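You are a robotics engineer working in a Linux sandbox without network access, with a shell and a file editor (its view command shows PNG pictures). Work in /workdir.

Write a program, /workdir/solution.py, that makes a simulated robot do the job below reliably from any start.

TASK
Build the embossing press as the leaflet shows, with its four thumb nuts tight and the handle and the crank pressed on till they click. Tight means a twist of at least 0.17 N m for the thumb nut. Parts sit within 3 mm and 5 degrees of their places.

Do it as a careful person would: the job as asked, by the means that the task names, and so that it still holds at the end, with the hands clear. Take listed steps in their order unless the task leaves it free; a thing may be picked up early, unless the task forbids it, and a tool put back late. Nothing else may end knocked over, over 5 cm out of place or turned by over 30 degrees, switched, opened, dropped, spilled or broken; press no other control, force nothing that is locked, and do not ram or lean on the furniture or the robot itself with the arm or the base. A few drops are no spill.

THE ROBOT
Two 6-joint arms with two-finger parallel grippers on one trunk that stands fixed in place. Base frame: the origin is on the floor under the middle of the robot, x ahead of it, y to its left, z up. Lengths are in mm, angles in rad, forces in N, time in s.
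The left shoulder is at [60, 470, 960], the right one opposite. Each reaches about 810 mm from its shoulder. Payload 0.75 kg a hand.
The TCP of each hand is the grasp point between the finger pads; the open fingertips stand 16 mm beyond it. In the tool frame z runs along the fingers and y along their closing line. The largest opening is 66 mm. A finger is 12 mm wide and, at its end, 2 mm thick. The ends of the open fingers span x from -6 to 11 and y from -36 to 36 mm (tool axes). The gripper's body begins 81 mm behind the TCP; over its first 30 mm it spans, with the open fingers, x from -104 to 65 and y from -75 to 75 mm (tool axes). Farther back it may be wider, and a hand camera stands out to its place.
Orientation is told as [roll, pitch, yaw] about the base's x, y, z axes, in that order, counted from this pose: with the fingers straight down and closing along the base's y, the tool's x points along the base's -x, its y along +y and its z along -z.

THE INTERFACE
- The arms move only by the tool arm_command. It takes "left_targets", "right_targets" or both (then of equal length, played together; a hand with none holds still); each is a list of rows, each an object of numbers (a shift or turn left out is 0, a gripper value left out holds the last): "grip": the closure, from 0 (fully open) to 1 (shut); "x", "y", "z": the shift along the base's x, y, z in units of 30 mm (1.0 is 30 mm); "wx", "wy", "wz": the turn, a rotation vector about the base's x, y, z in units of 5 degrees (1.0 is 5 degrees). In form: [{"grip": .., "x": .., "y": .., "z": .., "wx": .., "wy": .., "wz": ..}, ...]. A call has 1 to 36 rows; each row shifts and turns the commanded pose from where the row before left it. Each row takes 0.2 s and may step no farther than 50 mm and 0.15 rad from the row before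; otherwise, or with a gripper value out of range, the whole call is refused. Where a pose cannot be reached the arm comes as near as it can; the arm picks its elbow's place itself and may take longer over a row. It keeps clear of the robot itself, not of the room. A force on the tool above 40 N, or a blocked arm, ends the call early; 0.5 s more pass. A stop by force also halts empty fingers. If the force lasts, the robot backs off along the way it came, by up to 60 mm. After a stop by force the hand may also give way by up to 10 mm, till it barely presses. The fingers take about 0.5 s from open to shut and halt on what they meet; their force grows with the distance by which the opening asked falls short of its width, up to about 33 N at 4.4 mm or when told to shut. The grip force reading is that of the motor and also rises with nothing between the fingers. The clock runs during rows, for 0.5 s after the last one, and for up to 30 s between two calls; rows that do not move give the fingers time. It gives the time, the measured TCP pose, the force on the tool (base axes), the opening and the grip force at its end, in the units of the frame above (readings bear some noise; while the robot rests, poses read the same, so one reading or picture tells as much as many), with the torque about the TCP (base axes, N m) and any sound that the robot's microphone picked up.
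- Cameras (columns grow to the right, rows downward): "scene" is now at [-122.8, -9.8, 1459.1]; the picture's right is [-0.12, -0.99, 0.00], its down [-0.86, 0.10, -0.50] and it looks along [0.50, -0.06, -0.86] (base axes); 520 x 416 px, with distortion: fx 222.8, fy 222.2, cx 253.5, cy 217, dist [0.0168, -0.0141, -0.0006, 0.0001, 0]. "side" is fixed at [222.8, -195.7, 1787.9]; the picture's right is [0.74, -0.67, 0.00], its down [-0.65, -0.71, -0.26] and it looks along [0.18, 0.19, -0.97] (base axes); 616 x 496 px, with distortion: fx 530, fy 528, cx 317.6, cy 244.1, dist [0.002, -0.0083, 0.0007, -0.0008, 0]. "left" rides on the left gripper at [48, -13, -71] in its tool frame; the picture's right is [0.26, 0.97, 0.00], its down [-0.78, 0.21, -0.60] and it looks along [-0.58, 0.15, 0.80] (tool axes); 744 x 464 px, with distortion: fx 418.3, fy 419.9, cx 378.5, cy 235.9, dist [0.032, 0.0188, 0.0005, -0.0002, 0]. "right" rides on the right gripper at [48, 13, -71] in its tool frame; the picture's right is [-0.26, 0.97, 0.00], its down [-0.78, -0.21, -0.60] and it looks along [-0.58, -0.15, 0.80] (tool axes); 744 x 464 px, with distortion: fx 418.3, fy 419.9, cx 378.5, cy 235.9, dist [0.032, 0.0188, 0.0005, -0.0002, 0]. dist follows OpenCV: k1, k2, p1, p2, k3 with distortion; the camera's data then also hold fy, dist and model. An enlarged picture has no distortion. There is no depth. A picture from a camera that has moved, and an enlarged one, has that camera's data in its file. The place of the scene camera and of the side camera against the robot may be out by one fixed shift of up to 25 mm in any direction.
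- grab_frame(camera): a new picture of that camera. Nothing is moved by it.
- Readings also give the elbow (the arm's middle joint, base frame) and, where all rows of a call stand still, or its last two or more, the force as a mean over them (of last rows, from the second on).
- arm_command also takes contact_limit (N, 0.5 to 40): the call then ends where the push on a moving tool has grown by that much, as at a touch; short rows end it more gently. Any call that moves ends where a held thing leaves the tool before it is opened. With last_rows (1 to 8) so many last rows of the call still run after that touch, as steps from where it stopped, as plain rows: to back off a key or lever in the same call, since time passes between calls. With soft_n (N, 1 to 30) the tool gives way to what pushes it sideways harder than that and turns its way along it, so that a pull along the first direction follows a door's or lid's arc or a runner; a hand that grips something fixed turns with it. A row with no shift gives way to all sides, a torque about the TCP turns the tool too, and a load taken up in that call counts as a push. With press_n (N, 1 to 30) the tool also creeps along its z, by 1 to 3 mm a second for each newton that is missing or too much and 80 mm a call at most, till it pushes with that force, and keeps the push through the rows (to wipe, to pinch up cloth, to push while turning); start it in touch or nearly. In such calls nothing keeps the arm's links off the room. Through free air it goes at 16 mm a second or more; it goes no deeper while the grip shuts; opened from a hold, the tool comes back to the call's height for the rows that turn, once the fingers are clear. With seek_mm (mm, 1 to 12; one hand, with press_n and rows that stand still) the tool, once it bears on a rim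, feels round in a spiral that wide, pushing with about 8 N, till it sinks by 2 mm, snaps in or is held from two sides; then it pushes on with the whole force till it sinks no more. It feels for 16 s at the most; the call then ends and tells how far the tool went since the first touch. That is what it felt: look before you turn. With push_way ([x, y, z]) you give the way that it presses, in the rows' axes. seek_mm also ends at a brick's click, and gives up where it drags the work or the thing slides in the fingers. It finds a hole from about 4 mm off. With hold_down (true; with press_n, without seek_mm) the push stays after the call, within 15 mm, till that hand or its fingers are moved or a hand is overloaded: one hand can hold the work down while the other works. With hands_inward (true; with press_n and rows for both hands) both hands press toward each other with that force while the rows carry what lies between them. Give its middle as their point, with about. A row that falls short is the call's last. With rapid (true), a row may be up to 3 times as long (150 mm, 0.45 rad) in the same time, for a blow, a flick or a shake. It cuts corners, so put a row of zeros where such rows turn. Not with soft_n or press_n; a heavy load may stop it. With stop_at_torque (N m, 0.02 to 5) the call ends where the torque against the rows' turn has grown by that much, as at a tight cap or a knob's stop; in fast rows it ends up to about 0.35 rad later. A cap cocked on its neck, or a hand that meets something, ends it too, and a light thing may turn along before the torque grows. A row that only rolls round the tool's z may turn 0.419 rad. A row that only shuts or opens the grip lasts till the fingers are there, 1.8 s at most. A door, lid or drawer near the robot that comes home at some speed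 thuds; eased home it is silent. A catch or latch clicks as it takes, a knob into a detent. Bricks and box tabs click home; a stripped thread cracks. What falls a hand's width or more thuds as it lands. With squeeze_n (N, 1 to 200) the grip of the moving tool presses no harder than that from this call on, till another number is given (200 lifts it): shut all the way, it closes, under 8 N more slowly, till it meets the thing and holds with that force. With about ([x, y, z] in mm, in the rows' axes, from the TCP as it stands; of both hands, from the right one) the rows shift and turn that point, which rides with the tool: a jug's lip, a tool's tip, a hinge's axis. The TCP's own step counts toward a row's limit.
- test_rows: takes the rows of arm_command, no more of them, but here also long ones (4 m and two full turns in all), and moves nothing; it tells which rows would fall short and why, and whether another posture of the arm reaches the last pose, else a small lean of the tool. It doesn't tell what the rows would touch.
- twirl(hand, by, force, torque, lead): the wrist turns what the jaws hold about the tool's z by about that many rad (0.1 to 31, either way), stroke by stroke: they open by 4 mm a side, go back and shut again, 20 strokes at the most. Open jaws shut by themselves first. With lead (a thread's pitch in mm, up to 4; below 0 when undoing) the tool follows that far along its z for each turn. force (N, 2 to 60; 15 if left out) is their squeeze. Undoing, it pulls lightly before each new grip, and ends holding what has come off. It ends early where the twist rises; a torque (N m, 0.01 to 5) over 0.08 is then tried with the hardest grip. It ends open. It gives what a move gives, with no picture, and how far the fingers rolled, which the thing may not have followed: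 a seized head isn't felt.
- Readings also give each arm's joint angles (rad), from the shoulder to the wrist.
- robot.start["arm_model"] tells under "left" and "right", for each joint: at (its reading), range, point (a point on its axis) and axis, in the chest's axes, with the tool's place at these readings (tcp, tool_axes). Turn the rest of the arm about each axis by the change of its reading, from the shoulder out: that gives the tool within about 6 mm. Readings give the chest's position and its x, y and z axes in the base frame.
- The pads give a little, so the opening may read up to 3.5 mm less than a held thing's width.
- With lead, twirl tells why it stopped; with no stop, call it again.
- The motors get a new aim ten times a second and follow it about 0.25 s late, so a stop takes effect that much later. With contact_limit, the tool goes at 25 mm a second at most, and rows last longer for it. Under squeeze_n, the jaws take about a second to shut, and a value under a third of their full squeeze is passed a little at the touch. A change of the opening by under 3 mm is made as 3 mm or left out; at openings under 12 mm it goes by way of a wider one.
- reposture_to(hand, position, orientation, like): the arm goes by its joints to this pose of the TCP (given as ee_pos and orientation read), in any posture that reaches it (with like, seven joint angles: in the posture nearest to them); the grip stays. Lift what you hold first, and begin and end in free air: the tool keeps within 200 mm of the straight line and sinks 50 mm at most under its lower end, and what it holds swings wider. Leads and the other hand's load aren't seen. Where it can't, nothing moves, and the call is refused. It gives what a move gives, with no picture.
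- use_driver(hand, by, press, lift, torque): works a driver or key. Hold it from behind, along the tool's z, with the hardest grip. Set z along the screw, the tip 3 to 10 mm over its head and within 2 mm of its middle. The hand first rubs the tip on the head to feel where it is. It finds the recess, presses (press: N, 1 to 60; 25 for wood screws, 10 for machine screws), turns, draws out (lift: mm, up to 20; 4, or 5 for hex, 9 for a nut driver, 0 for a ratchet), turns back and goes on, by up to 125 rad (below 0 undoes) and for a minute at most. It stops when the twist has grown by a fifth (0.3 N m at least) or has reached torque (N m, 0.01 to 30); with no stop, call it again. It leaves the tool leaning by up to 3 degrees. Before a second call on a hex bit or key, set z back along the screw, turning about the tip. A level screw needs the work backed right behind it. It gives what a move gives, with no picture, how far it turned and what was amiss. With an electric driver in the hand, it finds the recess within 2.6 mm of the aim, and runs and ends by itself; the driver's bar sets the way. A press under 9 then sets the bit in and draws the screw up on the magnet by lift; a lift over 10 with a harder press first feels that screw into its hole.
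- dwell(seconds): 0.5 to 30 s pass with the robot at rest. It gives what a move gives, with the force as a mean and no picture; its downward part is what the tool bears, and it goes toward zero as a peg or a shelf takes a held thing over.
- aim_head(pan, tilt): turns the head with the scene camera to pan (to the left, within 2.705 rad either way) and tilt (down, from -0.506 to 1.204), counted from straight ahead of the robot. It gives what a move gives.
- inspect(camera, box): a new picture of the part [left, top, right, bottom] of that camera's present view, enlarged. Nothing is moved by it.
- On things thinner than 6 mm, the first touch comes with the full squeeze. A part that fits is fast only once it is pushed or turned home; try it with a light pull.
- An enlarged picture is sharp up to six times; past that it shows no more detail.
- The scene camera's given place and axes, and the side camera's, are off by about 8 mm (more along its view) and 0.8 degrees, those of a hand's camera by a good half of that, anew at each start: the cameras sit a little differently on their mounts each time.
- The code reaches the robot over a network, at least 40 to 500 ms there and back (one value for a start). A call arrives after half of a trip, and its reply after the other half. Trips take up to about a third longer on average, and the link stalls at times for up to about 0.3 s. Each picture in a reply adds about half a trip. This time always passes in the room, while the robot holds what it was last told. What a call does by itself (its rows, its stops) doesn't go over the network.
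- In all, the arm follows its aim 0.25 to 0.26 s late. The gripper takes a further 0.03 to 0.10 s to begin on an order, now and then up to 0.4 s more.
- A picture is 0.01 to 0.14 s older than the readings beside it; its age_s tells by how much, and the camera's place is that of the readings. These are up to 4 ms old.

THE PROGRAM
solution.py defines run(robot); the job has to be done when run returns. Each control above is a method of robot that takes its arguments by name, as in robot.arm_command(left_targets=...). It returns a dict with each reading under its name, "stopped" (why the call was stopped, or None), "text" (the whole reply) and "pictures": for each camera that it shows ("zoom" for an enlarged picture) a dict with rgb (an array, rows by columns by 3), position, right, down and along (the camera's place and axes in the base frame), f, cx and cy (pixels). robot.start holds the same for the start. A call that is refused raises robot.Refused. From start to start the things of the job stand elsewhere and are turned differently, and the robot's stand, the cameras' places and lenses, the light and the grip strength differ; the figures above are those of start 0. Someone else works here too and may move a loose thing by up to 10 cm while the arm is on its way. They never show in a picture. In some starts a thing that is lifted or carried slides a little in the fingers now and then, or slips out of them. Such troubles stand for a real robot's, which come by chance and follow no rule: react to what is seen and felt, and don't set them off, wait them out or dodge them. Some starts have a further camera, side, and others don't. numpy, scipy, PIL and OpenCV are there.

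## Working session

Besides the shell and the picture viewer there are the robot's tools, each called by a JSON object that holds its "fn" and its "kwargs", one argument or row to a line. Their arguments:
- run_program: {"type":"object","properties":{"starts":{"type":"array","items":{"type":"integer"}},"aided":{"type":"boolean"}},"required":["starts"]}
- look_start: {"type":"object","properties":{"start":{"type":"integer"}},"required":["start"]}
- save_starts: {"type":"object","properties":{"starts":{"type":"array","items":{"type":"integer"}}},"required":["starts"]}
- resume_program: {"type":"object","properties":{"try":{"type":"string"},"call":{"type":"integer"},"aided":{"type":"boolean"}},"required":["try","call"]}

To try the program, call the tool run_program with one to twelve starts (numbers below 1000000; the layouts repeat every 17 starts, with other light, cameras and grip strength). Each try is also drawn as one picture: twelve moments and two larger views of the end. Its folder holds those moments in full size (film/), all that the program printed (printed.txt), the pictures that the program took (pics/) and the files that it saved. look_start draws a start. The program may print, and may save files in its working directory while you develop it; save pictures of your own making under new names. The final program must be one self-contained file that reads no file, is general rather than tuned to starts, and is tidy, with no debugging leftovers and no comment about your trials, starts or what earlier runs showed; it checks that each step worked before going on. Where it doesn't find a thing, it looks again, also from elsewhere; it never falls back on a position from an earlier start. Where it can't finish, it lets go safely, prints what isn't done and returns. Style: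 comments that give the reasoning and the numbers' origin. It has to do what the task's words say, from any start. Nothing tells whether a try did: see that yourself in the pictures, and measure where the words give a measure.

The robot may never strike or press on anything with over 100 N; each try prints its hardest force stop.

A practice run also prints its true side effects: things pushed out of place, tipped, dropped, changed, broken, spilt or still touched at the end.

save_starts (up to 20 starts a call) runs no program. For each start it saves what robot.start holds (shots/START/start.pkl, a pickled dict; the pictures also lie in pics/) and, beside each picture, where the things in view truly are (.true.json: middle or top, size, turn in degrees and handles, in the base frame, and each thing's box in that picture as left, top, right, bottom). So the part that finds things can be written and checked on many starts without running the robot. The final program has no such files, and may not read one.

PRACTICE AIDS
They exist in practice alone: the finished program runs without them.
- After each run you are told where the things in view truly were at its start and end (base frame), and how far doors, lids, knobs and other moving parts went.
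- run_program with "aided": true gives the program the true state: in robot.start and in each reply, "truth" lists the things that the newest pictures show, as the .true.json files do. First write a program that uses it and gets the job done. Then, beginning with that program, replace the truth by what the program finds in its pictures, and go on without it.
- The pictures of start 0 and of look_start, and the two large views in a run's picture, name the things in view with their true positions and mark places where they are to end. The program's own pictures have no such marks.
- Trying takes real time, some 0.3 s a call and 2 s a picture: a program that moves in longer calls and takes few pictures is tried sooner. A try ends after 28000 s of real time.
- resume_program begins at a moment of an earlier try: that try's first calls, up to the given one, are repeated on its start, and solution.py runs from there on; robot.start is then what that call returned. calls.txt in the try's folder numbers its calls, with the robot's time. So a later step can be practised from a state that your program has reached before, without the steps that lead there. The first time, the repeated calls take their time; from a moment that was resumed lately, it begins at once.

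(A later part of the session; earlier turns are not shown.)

View /workdir/v/a.png

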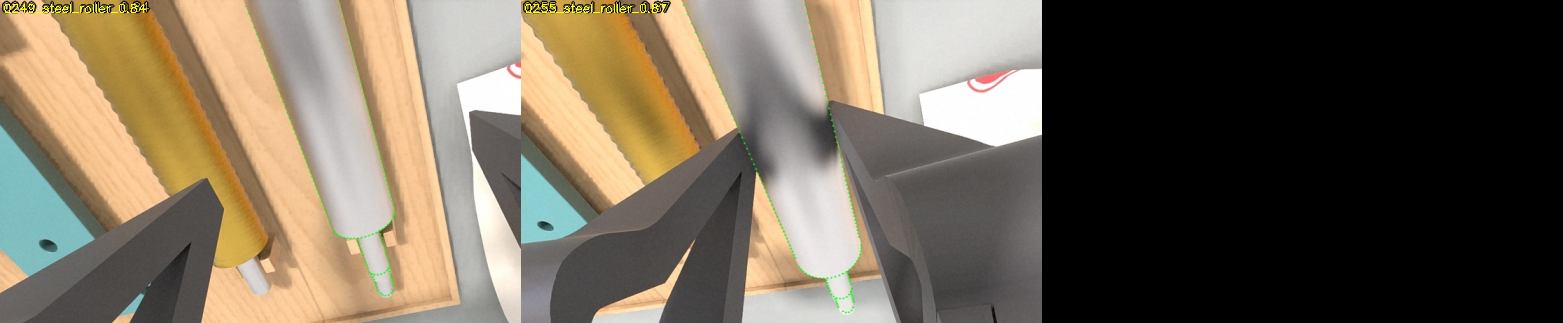

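```bash
cd /workdir && ls && wc -l src/* dev/*
```

```text
dev
pics
runs
shots
solution.py
src
start0
v
  229 src/a_geom.py
   90 src/b_shapes.py
  225 src/c_vision.py
   73 src/d_chain.py
   98 src/e_belief.py
  163 src/f_arm.py
   78 src/g_sight.py
  129 src/h_plan.py
    5 dev/build.py
   21 dev/cal1.py
   28 dev/cal2.py
   60 dev/dims.py
   41 dev/exp0.py
   83 dev/exp1.py
   16 dev/fing.py
   58 dev/hooks.py
   42 dev/kin.py
    3 dev/lg.sh
   34 dev/lib0.py
   16 dev/mont.py
    0 dev/state.pkl
   19 dev/vis.py
 1511 total
```

```bash
cd /workdir && cat src/a_geom.py src/b_shapes.py
```

```text
import itertools

import cv2
import numpy as np
from scipy.spatial import ConvexHull
from scipy.spatial.transform import Rotation

# ----------------------------------------------------------------------------------------------
# Poses: 4 x 4 matrices in mm. A "step" is a shift and a rotation vector, both in the outer axes,
# the turn being about the pose's own origin.
# ----------------------------------------------------------------------------------------------

X, Y, Z = np.eye(3)
DEG = np.pi / 180


def rot(vector):
    return cv2.Rodrigues(np.asarray(vector, float))[0]


def rotvec(matrix):
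    return Rotation.from_matrix(matrix[:3, :3]).as_rotvec()


def norm(v):
    return np.sqrt((np.asarray(v, float) ** 2).sum(-1))


def unit(v):
    return np.asarray(v, float) / np.maximum(norm(v), 1e-9)[..., None]


def wrap(angle, period=2 * np.pi):
    return (angle + period / 2) % period - period / 2


def pose(position=(0, 0, 0), axes=None):
    T = np.eye(4)
    T[:3, 3] = position
    if axes is not None:
        T[:3, :3] = axes
    return T


def flat_pose(x, y, z, yaw=0.0):
    return pose((x, y, z), rot(Z * yaw))


def turn(vector):
    return pose(axes=rot(vector))


def yaw_of(T):
    return np.arctan2(T[1, 0], T[0, 0])


def inv(T):
    return pose(-T[:3, :3].T @ T[:3, 3], T[:3, :3].T)


def apply(T, points):
    return np.asarray(points, float) @ T[:3, :3].T + T[:3, 3]


def shifted(T, shift):
    return pose(T[:3, 3] + shift, T[:3, :3])


def stepped(T, step):
    return pose(T[:3, 3] + step[:3], rot(step[3:]) @ T[:3, :3])


def step_between(A, B):
    return np.r_[B[:3, 3] - A[:3, 3], rotvec(B[:3, :3] @ A[:3, :3].T)]


def skew(v):
    return np.array([[0, -v[2], v[1]], [v[2], 0, -v[0]], [-v[1], v[0], 0]])


def spread(xy, z, tilt, yaw):
    """Covariance of a step from standard deviations in mm and degrees."""
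    return np.diag(np.array([xy, xy, z, tilt * DEG, tilt * DEG, yaw * DEG]) ** 2)


def in_axes(R, cov):
    """The covariance of a step, after its axes have been turned by R."""
    both = np.kron(np.eye(2), R[:3, :3])
    return both @ cov @ both.T


# ----------------------------------------------------------------------------------------------
# Shapes: unions of convex solids, which give edges to look for, hide edges, and collide.
# ----------------------------------------------------------------------------------------------

class Solid:
    """A convex solid: bounding planes (outward normal, offset), and samples of its edges.

    An edge sample is [point, tangent, normal 1, normal 2, radius]. The point lies on the axis of
    the edge's rounding, so the side of a rod is just an edge with no faces and a large radius.
    """

    def __init__(self, planes, edges, corners, colour):
        self.planes = np.asarray(planes, float)
        self.edges = np.asarray(edges, float).reshape(-1, 13)
        self.corners = np.asarray(corners, float)
        self.colour = colour
        self.middle = self.corners.mean(0)
        self.reach = norm(self.corners - self.middle).max()

    def moved(self, T):
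        R = T[:3, :3]
        normals = self.planes[:, :3] @ R.T
        edges = self.edges.copy()
        edges[:, :12] = (edges[:, :12].reshape(-1, 3) @ R.T).reshape(-1, 12)
        edges[:, :3] += T[:3, 3]
        return Solid(np.c_[normals, self.planes[:, 3] + normals @ T[:3, 3]], edges,
                     apply(T, self.corners), self.colour)


def line_samples(a, b, n1, n2, radius, pitch):
    count = max(1, int(round(norm(b - a) / pitch)))
    return [np.r_[a + (b - a) * (i + 0.5) / count, unit(b - a), n1, n2, radius] for i in range(count)]


def ring_samples(centre, axis, radius, is_hole, pitch):
    """The rim of a rod or of a hole in a face whose normal is axis. A hole shows only with its face."""
    u = np.roll(axis, 1)
    v = np.cross(axis, u)
    count = max(12, int(2 * np.pi * radius / pitch))
    spokes = [u * np.cos(a) + v * np.sin(a) for a in (np.arange(count) + 0.5) * 2 * np.pi / count]
    return [np.r_[centre + radius * s, np.cross(axis, s), axis, axis if is_hole else s, 0] for s in spokes]


def box(xs, ys, zs, colour, rounding=0.2, holes=(), pitch=2.0):
    """A box with rounded edges; holes are (x, y, radius) and go through it along z."""
    lo, hi = np.sort(np.array([xs, ys, zs], float), axis=1).T
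    ends = np.array([lo + rounding, hi - rounding])
    edges = []
    for along, i, j in itertools.product(range(3), (0, 1), (0, 1)):
        first, second = (along + 1) % 3, (along + 2) % 3
        a, b = ends.copy()
        a[first] = b[first] = ends[i, first]
        a[second] = b[second] = ends[j, second]
        edges += line_samples(a, b, np.eye(3)[first] * (2 * i - 1), np.eye(3)[second] * (2 * j - 1), rounding, pitch)
    for x, y, radius in holes:
        edges += ring_samples(np.array([x, y, hi[2]]), Z, radius, True, 1.2)
        edges += ring_samples(np.array([x, y, lo[2]]), -Z, radius, True, 1.2)
    planes = np.r_[np.c_[np.eye(3), hi], np.c_[-np.eye(3), -lo]]
    return Solid(planes, edges, list(itertools.product(*zip(lo, hi))), colour)


def rod(axis, through, span, radius, colour, bevel=(0, 0), bore=0, pitch=2.0):
    """A round rod along one of the part's axes; its two ends may be bevelled, and it may be bored."""
    ends = [np.asarray(through, float) + axis * s for s in span]
    edges = []
    for end, way, cut in zip(ends, (-axis, axis), bevel):
        edges += ring_samples(end, way, radius - cut, False, 0.75 * pitch)
        if bore:
            edges += ring_samples(end, way, bore, True, 1.2)
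    a, b = ends[0] + axis * bevel[0], ends[1] - axis * bevel[1]
    none = np.zeros(3)
    edges += line_samples(a, b, none, none, radius, pitch) + line_samples(b, a, none, none, radius, pitch)
    u = np.roll(axis, 1)
    spokes = [u * np.cos(k * np.pi / 6) + np.cross(axis, u) * np.sin(k * np.pi / 6) for k in range(12)]
    planes = [np.r_[s, s @ ends[0] + radius] for s in spokes]
    planes += [np.r_[-axis, -axis @ ends[0]], np.r_[axis, axis @ ends[1]]]
    return Solid(planes, edges, [end + radius * s for end in ends for s in spokes], colour)


def hull(corners, colour, pitch=1.5):
    corners = np.asarray(corners, float)
    faces = ConvexHull(corners)
    edges = []
    for i, neighbours in enumerate(faces.neighbors):
        for j in neighbours[neighbours > i]:
            n1, n2 = faces.equations[i, :3], faces.equations[j, :3]
            if n1 @ n2 < 0.97:
                a, b = corners[np.intersect1d(faces.simplices[i], faces.simplices[j])]
                edges += line_samples(a, b, n1, n2, 0, pitch)
    return Solid(np.unique(faces.equations.round(5), axis=0) * [1, 1, 1, -1], edges, corners, colour)


def depth_in(solids, points):
    """How deep each point lies in the union; outside it is minus the distance, underrated at corners."""
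    depth = np.full(len(points), -1e3)
    for solid in solids:
        depth = np.maximum(depth, (solid.planes[:, 3] - points @ solid.planes[:, :3].T).min(1))
    return depth


def hidden(solids, points, eye, owners=None, margin=-0.15):
    """Which points have a solid between them and the eye. A point's own solid doesn't count."""
    result = np.zeros(len(points), bool)
    rays = eye - points
    lengths = norm(rays)
    rays = rays / lengths[:, None]
    for index, solid in enumerate(solids):
        offset = solid.middle - points
        nearest = np.clip((offset * rays).sum(1), 0, lengths)
        near = (norm(offset - nearest[:, None] * rays) < solid.reach + margin) & ~result
        if owners is not None:
            near &= owners != index
        if not near.any():
            continue
        room = solid.planes[:, 3] + margin - points[near] @ solid.planes[:, :3].T
        rate = rays[near] @ solid.planes[:, :3].T
        rate[np.abs(rate) < 1e-9] = 1e-9
        meet = room / rate
        enter = np.maximum(np.where(rate < 0, meet, -1e9).max(1), 0.5)
        leave = np.minimum(np.where(rate > 0, meet, 1e9).min(1), lengths[near])
        result[near] = enter < leave
    return result


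def joined(*solids):
    """One part from several solids: edges that lie in a seam or inside it are dropped."""
    for solid in solids:
        e = solid.edges
        others = [s for s in solids if s is not solid]
        keep = np.ones(len(e), bool)
        for out, back in ((e[:, 6:9], e[:, 9:12]), (e[:, 9:12], e[:, 6:9])):
            keep &= depth_in(others, e[:, :3] + out * (e[:, 12:] + 0.4) + back * (e[:, 12:] - 0.4)) < 0
        solid.edges = e[keep | ((e[:, 6:9] == e[:, 9:12]).all(1))]
    return list(solids)


def placed(solids, T):
    return [solid.moved(T) for solid in solids]


# ----------------------------------------------------------------------------------------------
# The kit. Sizes (mm) were measured on the parts in enlarged pictures. Every part's own axes are
# those it has in the press: x along the rollers toward the crank, z up, the origin under its
# middle (rollers and crank: on the axis).
# ----------------------------------------------------------------------------------------------

SIDES = (-1, 1)
PAIRS = list(itertools.product(SIDES, SIDES))
ORIGIN = np.zeros(3)
STUD_X, STUD_Y, STUD_TOP = 66.0, 26.0, 110.0
PLATE_TOP, PIN_TOP = 16.0, 26.3
FEED_X, FEED_Y, GUARD_X, GUARD_Y = 36.0, 39.0, -88.2, 28.0
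FRAME_HEIGHT, SILL, BLOCK_HEIGHT, AXLE = 73.0, 6.0, 28.0, 22.3


def guide_lips(height, colour):
    return [box((a * 8.7, a * 11.6), (b * 12.5, b * 17), (0, height), colour, pitch=1.5) for a, b in PAIRS]


def roller(colour, radius, end):
    return [rod(X, ORIGIN, (-54, 54), radius, colour), rod(X, ORIGIN, (-80, -54), 5, "steel"),
            rod(X, ORIGIN, (54, end), 5, "steel"), rod(X, ORIGIN, (-88, -80), 15, "white")]


SHAPES = {
    "base": joined(
        box((-102, 84), (-62, 62), (2, PLATE_TOP), "teal", 2.0, pitch=3),
        *[rod(Z, (a * STUD_X, b * STUD_Y, 0), (PLATE_TOP, STUD_TOP), 2.5, "steel", (0, 0.8), pitch=3)
          for a, b in PAIRS],
        *[rod(Z, (a * FEED_X, b * FEED_Y, 0), (PLATE_TOP, PIN_TOP), 2.3, "steel", (0, 0.8)) for a, b in PAIRS],
        *[rod(Z, (GUARD_X, b * GUARD_Y, 0), (PLATE_TOP, PIN_TOP), 2.3, "steel", (0, 0.8)) for b in SIDES]),
    "frame": joined(
        *[box((-8, 8), (b * 13.2, b * 36), (0, FRAME_HEIGHT), "teal", 0.05, [(0, b * STUD_Y, 3.3)]) for b in SIDES],
        box((-8, 8), (-13.2, 13.2), (0, SILL), "teal", 0.05)),
    "block": joined(
        box((-11.6, 11.6), (-5.6, 5.6), (0, 17.3), "bronze", pitch=1.5),
        *[box((-11.6, 11.6), (b * 5.6, b * 12.5), (0, BLOCK_HEIGHT), "bronze", pitch=1.5) for b in SIDES],
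        *guide_lips(BLOCK_HEIGHT, "bronze")),
    "pad": joined(box((-11.6, 11.6), (-12.5, 12.5), (0, 10), "black", pitch=1.5), *guide_lips(10, "black")),
    "steel roller": joined(*roller("steel", 13.5, 83), rod(X, ORIGIN, (83, 99), 4, "steel", (0, 1))),
    "brass roller": joined(*roller("brass", 13.2, 80)),
    "guard": joined(
        box((-8.5, -5.5), (-20.5, 20.5), (0, 76), "red", 0.6),
        box((-5.5, 8.5), (-20.5, 20.5), (74, 76), "red", 0.6),
        *[box((-5.5, 8.5), (b * 18.5, b * 20.5), (0, 74), "red", 0.6) for b in SIDES],
        *[rod(Z, (-0.5, b * GUARD_Y, 0), (0, 14), 7, "red", bore=3.3) for b in SIDES]),
    "feed plate": joined(
        box((-50, 50), (-22, 22), (33, 41), "white", 1.5),
        *[rod(Z, (a * FEED_X, 0, 0), (0, 33), 7, "white", bore=3.3) for a in SIDES]),
    "bridge": joined(
        box((-52, 52), (-22, 22), (0, 8), "teal", holes=[(a * 30, 0, 3.4) for a in SIDES]),
        *[box((a * 52, a * 78), (-36, 36), (0, 8), "teal", holes=[(a * STUD_X, b * STUD_Y, 3.5) for b in SIDES])
          for a in SIDES]),
    "nut": [rod(Z, ORIGIN, (0, 14), 12.2, "yellow", bore=3, pitch=1.5)],
    "handle": joined(
        box((-38, 38), (-6, 6), (20, 30), "black", 2),
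        *[box((a * 22, a * 38), (-6, 6), (0, 23), "black", 2) for a in SIDES],
        *[rod(Z, (a * 30, 0, 0), (-7, 0), 3, "black", (1, 0)) for a in SIDES]),
    "crank": joined(
        rod(X, ORIGIN, (0, 15), 8, "black", bore=4.3),
        box((15, 21), (-7.5, 7.5), (-40.5, 8), "black", 2),
        rod(X, (0, 0, -32.4), (21, 45), 8, "red", (0, 1.5))),
}

TIP = 16.0      # the fingertips stand this far beyond the TCP


def finger(side):
    """A shut finger in the tool's axes, as the hand camera shows it: a wedge, its knuckle and its foot."""
    wedge = [(-1.3, 0.1, TIP), (8.6, 0.1, TIP), (-1.3, 2.05, TIP), (8.6, 2.05, TIP),
             (-26.7, 7.1, -56.7), (23.5, 7.1, -56.4), (-26.7, 18.3, -56.7), (23.5, 32.4, -56.4)]
    knuckle = [(16.3 + 11.3 * np.cos(a), y, -50.5 + 11.3 * np.sin(a))
               for a in np.linspace(-0.9, 1.3, 6) for y in (6.7, 26.5)] + [(3, 6.7, -66), (3, 26.5, -66)]
    foot = box((-30, 28), (side * 7, side * 35), (-81, -58), "black")
    return [hull(np.array(corners) * (1, side, 1), "black") for corners in (wedge, knuckle)] + [foot]


FINGERS = {side: finger(side) for side in SIDES}


def fingers(opening, T=np.eye(4)):
    return [s for side in SIDES for s in placed(FINGERS[side], T @ pose(Y * side * opening / 2))]


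# The rest of a hand: the fingers' rail, the housings on both sides, and the wrist.
PALM = [box((-40, 40), (-75, 75), (-125, -81), "black"),
        box((-104, -30), (-26, 26), (-150, -70), "black"), box((25, 68), (-35, 35), (-115, -64), "black"),
        box((-45, 45), (-45, 45), (-235, -125), "black")]
```

```bash
cd /workdir && cat src/c_vision.py src/d_chain.py
```

```text
# ----------------------------------------------------------------------------------------------
# Vision: a shape's edges are projected into a picture and drawn onto the picture's edges.
# ----------------------------------------------------------------------------------------------

# Brightness and two colour differences. A shadow changes only the first, so it weighs less.
TONES = np.array([[0.25, 0.25, 0.25], [1, -1, 0], [0.45, 0.45, -0.9]], np.float32)
# The way in which those three change where a part of each colour ends.
LEAVING = {"teal": (0, 1, 0), "red": (0, -1, 0), "black": (0.7, 0, 0), "white": (-0.7, 0, 0), "steel": (0, 0, 0),
           "bronze": (0, 0, -0.6), "yellow": (0, 0, -0.8), "brass": (0, 0, -0.8)}


class View:
    """An enlarged (so undistorted) picture, with the camera's pose as far as it is known."""

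    def __init__(self, picture, T=None):
        self.rgb = np.ascontiguousarray(picture["rgb"])
        self.f = picture["f"]
        self.centre = np.array([picture["cx"], picture["cy"]], float)
        self.size = np.array(self.rgb.shape[1::-1])
        self.T = camera_pose(picture) if T is None else T
        # Changes are taken relative to the level midway across an edge, so that edges in the shade
        # count like lit ones and none is shifted. The 14 grey levels keep the grain of dark areas down.
        smooth = cv2.GaussianBlur(self.rgb.astype(np.float32), (0, 0), 1.0)
        patch = np.ones((11, 11), np.uint8)
        level = cv2.blur((cv2.dilate(smooth, patch) + cv2.erode(smooth, patch)) / 2, (5, 5)) + 14
        self.slopes = [cv2.transform(cv2.Sobel(smooth, cv2.CV_32F, *order, scale=1 / 8) / level, TONES)
                       for order in ((1, 0), (0, 1))]
        self.faint = 1.3 * np.median(norm(self.slopes[0][::3, ::3])) + 0.003      # above the picture's grain
        self._ridges = {}

    @property
    def eye(self):
        return self.T[:3, 3]

    def project(self, points):
        local = (np.asarray(points, float) - self.eye) @ self.T[:3, :3]
        return self.centre + self.f * local[..., :2] / np.maximum(local[..., 2:], 1.0)

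    def ray(self, pixel):
        return unit(self.T[:3, :3] @ np.r_[(np.asarray(pixel) - self.centre) / self.f, 1])

    def on_level(self, pixel, z):
        ray = self.ray(pixel)
        return self.eye + ray * (z - self.eye[2]) / ray[2]

    def inside(self, pixels, border=4):
        return ((pixels > border) & (pixels < self.size - 1 - border)).all(-1)

    def ridges(self, cell):
        """For 8 directions, how clearly an edge runs near each cell of that many pixels (0 to 1)."""
        if cell not in self._ridges:
            gx, gy = self.slopes
            xx, xy, yy = (gx * gx).sum(2), (gx * gy).sum(2), (gy * gy).sum(2)
            floor = 3 * np.median(xx + yy)
            maps = []
            for angle in np.arange(8) * np.pi / 8:
                across = np.maximum((xx - yy) * np.cos(2 * angle) + 2 * xy * np.sin(2 * angle) - 0.6 * (xx + yy), 0)
                clear = (across / (across + 0.4 * (floor + 0.008 ** 2))).astype(np.float32)
                clear = cv2.dilate(cv2.blur(clear, (3, 3)), np.ones((cell | 1, cell | 1), np.uint8))
                maps.append(cv2.GaussianBlur(clear[::cell, ::cell], (0, 0), 0.7))
            self._ridges[cell] = np.array(maps)
        return self._ridges[cell]


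def camera_pose(picture):
    u, _, vt = np.linalg.svd(np.array([picture["right"], picture["down"], picture["along"]], float).T)
    return pose(picture["position"], u @ vt)


class Outline:
    """The edge samples of a shape at pose T that the view should show."""

    def __init__(self, view, solids, T, screens=(), most=700):
        edges = np.concatenate([s.edges for s in solids])
        owners = np.concatenate([np.full(len(s.edges), i) for i, s in enumerate(solids)])
        eye = apply(inv(T), view.eye)
        axis, tangent, n1, n2 = (edges[:, i:i + 3] for i in (0, 3, 6, 9))
        sight = unit(eye - axis)
        face1, face2 = (n1 * sight).sum(1), (n2 * sight).sum(1)
        is_round = norm(n1) == 0
        crease = (face1 > 0.05) & (face2 > 0.05)
        outward = unit(np.cross(tangent, sight))
        outward[(outward * (n1 + n2)).sum(1) < 0] *= -1
        points = axis + edges[:, 12:] * np.where(crease[:, None], unit(n1 + n2), outward)
        keep = (is_round | (face1 > 0.05) | (face2 > 0.05)) & (np.abs((tangent * sight).sum(1)) < 0.97)
        keep &= ~(crease & (edges[:, 12] > 0.9))        # a well rounded crease shows no sharp line
        keep &= view.inside(view.project(apply(T, points)))
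        index = np.flatnonzero(keep)
        index = index[~hidden(solids, points[index], eye, owners[index])]
        if screens:
            index = index[~hidden(screens, apply(T, points[index]), view.eye, margin=0.2)]
        if len(index) > most:
            index = index[np.linspace(0, len(index) - 1, most).astype(int)]
        self.points, self.tangents, self.outward = points[index], tangent[index], outward[index]
        self.owners = owners[index]
        self.expected = np.array([LEAVING[s.colour] for s in solids])[self.owners] * ~crease[index, None]

    def seen(self, view, T):
        """World points, their pixels, and the edges' outward normals in the picture."""
        world = apply(T, self.points)
        pixels = view.project(world)
        along = unit(view.project(world + 0.1 * self.tangents @ T[:3, :3].T) - pixels)
        normals = np.c_[-along[:, 1], along[:, 0]]
        out = view.project(world + 0.1 * self.outward @ T[:3, :3].T) - pixels
        normals[(normals * out).sum(1) < 0] *= -1
        return world, pixels, normals


def best_shift(view, pixels, normals, reach, cell):
    """The shift in pixels, within reach, that lays the outline best on edges; and its score."""
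    maps = view.ridges(cell)
    n = int(np.ceil(reach / cell))
    padded = np.pad(maps, ((0, 0), (n, n + 1), (n, n + 1)))
    windows = np.lib.stride_tricks.sliding_window_view(padded, (2 * n + 1, 2 * n + 1), axis=(1, 2))
    use = view.inside(pixels, 0)
    cells = np.round(pixels[use] / cell).astype(int)
    ways = np.round(np.arctan2(normals[use, 1], normals[use, 0]) * 8 / np.pi).astype(int) % 8
    score = windows[ways, cells[:, 1], cells[:, 0]].sum(0) / max(len(pixels), 1)
    rows, columns = np.mgrid[-n:n + 1, -n:n + 1]
    score = score * (1 - 0.12 * (rows ** 2 + columns ** 2) / max(n, 1) ** 2)    # of equals, the nearer
    row, column = np.unravel_index(score.argmax(), score.shape)
    return cell * np.array([column - n, row - n], float), score[row, column]


def edge_candidates(view, pixels, normals, reach, expected):
    """The strongest edges across each sample: their offsets in pixels and their clearness (0 to 1)."""
    offsets = np.arange(-reach - 1, reach + 2)
    along = np.c_[-normals[:, 1], normals[:, 0]]
    change = 0
    for side in (-3, -1, 1, 3):
        line = ((pixels + side * along)[:, None] + offsets[None, :, None] * normals[:, None]).astype(np.float32)
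        for slopes, share in zip(view.slopes, normals.T):
            change = change + cv2.remap(slopes, line, None, cv2.INTER_LINEAR) * share[:, None, None] / 4
    plain = norm(change)
    fitting = np.maximum((change * expected[:, None]).sum(2), 0)
    slope = 0.7 * plain + 2.5 * fitting
    before, here, after = slope[:, :-2], slope[:, 1:-1], slope[:, 2:]
    peaks = np.where((here >= before) & (here > after), here, 0)
    top = np.argsort(-peaks, axis=1)[:, :4]
    before, here, after, peaks, strength = (np.take_along_axis(a, top, 1)
                                            for a in (before, here, after, peaks, plain[:, 1:-1]))
    found = top - reach + np.clip(0.5 * (after - before) / np.maximum(2 * here - before - after, 1e-9), -0.5, 0.5)
    clearness = strength ** 2 / (strength ** 2 + view.faint ** 2) * (peaks / np.maximum(peaks[:, :1], 1e-9)) ** 0.7
    return found, clearness


def pixel_jacobian(view, world, normals, origin):
    """How far each sample moves across its edge, in pixels, for a step of the shape."""
    local = (world - view.eye) @ view.T[:3, :3]
    gradient = np.c_[normals, -(normals * local[:, :2]).sum(1) / local[:, 2]] * view.f / local[:, 2:]
    gradient = gradient @ view.T[:3, :3].T
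    return np.c_[gradient, np.cross(world - origin, gradient)]


class Fit:
    """A fitted pose, the information that the picture gave on it, and how well edges were found."""

    def __init__(self, T, information=None, hits=(), owners=()):
        self.T = T
        self.information = np.zeros((6, 6)) if information is None else information
        self.hits, self.owners = np.asarray(hits), np.asarray(owners)
        self.quality = float(np.sum(hits) / max(len(hits), 25))


def refine(view, solids, T, prior, cov, screens=(), doubt=None):
    """Robust Gauss-Newton from T, held toward the prior pose with its covariance.

    Each sample weighs the edges near it by how far the doubt about the pose lets it stray. The
    doubt shrinks from round to round, so the clear edges decide first and the crowded ones later.
    """
    stiffness = np.linalg.inv(cov)
    doubt = cov if doubt is None else doubt
    for rounds in (4, 4, 4):
        outline = Outline(view, solids, T, screens)
        count = len(outline.points)
        if count < 12:
            return Fit(T)
        world, start, normals = outline.seen(view, T)
        J = pixel_jacobian(view, world, normals, T[:3, 3])
        reach = int(np.clip(2 * np.sqrt(((J @ doubt) * J).sum(1).max()) + 3, 5, 36))
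        found, clearness = edge_candidates(view, start, normals, reach, outline.expected)
        # Neighbouring samples share their errors, so all of them together count as 40 at most.
        trust = min(1.0, 40 / count)
        for _ in range(rounds):
            world = apply(T, outline.points)
            J = pixel_jacobian(view, world, normals, T[:3, 3])
            slack = 0.8 + 0.1 * view.f / norm(world - view.eye)[:, None]     # the shapes are good to 0.1 mm
            width2 = np.minimum(((J @ doubt) * J).sum(1), reach ** 2 / 2)[:, None] + slack ** 2
            miss = found - ((view.project(world) - start) * normals).sum(1)[:, None]
            belief = clearness ** 2 * np.exp(-0.5 * miss ** 2 / width2)
            total = belief.sum(1) + 1e-9
            residual = (belief * miss).sum(1) / total
            scatter = (belief * miss ** 2).sum(1) / total
            weight = trust * total / (total + 0.15) / (0.3 * slack[:, 0] ** 2 + 0.1 * width2[:, 0] + 0.5 * scatter)
            information = J.T @ (J * weight[:, None])
            after = np.linalg.inv(information + stiffness)
            T = stepped(T, after @ (J.T @ (weight * residual) + stiffness @ step_between(T, prior)))
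            doubt = 0.5 * (doubt + after)
    hits = (np.minimum(1.6 * clearness, 1) * np.exp(-0.25 * (miss / slack) ** 2)).max(1)
    return Fit(T, information, hits, outline.owners)


def locate(view, solids, prior, cov, screens=(), reach=4.0, turns=(0,), leans=(0,), keep=2):
    """Fit a shape that may be up to reach mm off its prior pose, and turned or leaning by any of those."""
    centre = np.mean([s.middle for s in solids], axis=0)
    middle = apply(prior, centre)
    scale = view.f / ((middle - view.eye) @ view.T[:3, 2])
    cell = int(np.clip(round(max(reach * scale / 14, 0.6 * scale)), 2, 8))
    # The likeliest shift in space for a given shift in the picture, and the doubt left after it.
    A = np.array([view.project(middle + way) - view.project(middle) for way in np.eye(3)]).T
    gain = cov[:3, :3] @ A.T @ np.linalg.inv(A @ cov[:3, :3] @ A.T + np.eye(2))
    pinned = A @ np.c_[np.eye(3), -skew(middle - prior[:3, 3])] / (cell + 0.5 * scale)
    doubt = np.linalg.inv(np.linalg.inv(cov) + pinned.T @ pinned + np.linalg.inv(spread(1e3, 1e3, 4, 4)))
    guesses = []
    for vector in itertools.product(leans, leans, turns):
        T = stepped(prior @ pose(centre), np.r_[0, 0, 0, vector]) @ pose(-centre)
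        outline = Outline(view, solids, T, screens, most=300)
        if len(outline.points) >= 12:
            shift, score = best_shift(view, *outline.seen(view, T)[1:], reach * scale, cell)
            guesses.append((score, shifted(T, gain @ shift)))
    guesses.sort(key=lambda guess: -guess[0])
    fits = [refine(view, solids, T, prior, cov, screens, doubt) for _, T in guesses[:keep]]
    return max(fits, key=lambda fit: fit.quality, default=Fit(prior))


# ----------------------------------------------------------------------------------------------
# Kinematics.
# ----------------------------------------------------------------------------------------------

MOVING = [0, 1, 3, 4, 5, 6]         # of the seven joints in the readings, the third is rigid
DOWN = np.diag([-1.0, 1.0, -1.0])   # the tool's axes at the orientation [0, 0, 0]


def cross(a, b):
    return np.array([a[1] * b[2] - a[2] * b[1], a[2] * b[0] - a[0] * b[2], a[0] * b[1] - a[1] * b[0]])


def angle_about(axis, a, b):
    return np.arctan2(axis @ cross(a, b), a @ b - (a @ axis) * (b @ axis))


class Chain:
    """An arm as its model tells: a turntable, a shoulder, an elbow, and a wrist whose three axes meet."""

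    def __init__(self, model, chest):
        self.at = np.array(model["at"])[MOVING]
        self.low, self.high = np.array(model["range"])[MOVING].T
        self.points = np.array(model["point"])[MOVING] + chest
        self.axes = unit(np.array(model["axis"])[MOVING])
        u, _, vt = np.linalg.svd(np.array(model["tool_axes"]).T)
        self.tool = pose(np.array(model["tcp"]) + chest, u @ vt)
        self.shoulder, self.elbow, self.wrist = self.points[[1, 2, 4]]
        self.wrist_in_tool = apply(inv(self.tool), self.wrist)

    def links(self, q):
        """The tool's pose, and a point and the axis of each joint."""
        R, t, points, axes = np.eye(3), np.zeros(3), [], []
        for point, axis, angle in zip(self.points, self.axes, q - self.at):
            points.append(R @ point + t)
            axes.append(R @ axis)
            R = R @ rot(axis * angle)
            t = points[-1] - R @ point
        return pose(t, R) @ self.tool, np.array(points), np.array(axes)

    def pose(self, q):
        return self.links(q)[0]

    def jacobian(self, q):
        T, points, axes = self.links(q)
        return np.r_[cross(axes.T, (T[:3, 3] - points).T), axes.T]

    def solve(self, T):
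        """The angles for a pose, elbow up and wrist bent down; None if it is too far."""
        a = self.axes
        upper, fore = self.elbow - self.shoulder, self.wrist - self.elbow
        goal = apply(T, self.wrist_in_tool) - self.shoulder
        cosine = (goal @ goal - upper @ upper - fore @ fore) / (2 * norm(upper) * norm(fore))
        if abs(cosine) >= 1:
            return None
        d = np.zeros(6)
        d[0] = angle_about(a[0], upper + fore, goal)
        d[2] = np.arccos(cosine) - angle_about(a[2], upper, fore)
        swing, bend = rot(a[0] * d[0]), rot(a[2] * d[2])
        d[1] = angle_about(a[1], upper + bend @ fore, swing.T @ goal)
        rest = (swing @ rot(a[1] * d[1]) @ bend).T @ T[:3, :3] @ self.tool[:3, :3].T
        d[4] = np.arccos(np.clip(a[3] @ rest @ a[5], -1, 1)) - np.arccos(a[3] @ a[5])
        pitch = rot(a[4] * d[4])
        d[3] = angle_about(a[3], pitch @ a[5], rest @ a[5])
        d[5] = angle_about(a[5], a[4], (rot(a[3] * d[3]) @ pitch).T @ rest @ a[4])
        return wrap(self.at + d)

    def room(self, q):
        """How far (rad) the posture is from a joint's end, a stretched elbow or a straight wrist."""
        if q is None:
            return -1.0
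        return min((q - self.low).min(), (self.high - q).min(), q[2] - 0.2, q[4] - 0.15)
```

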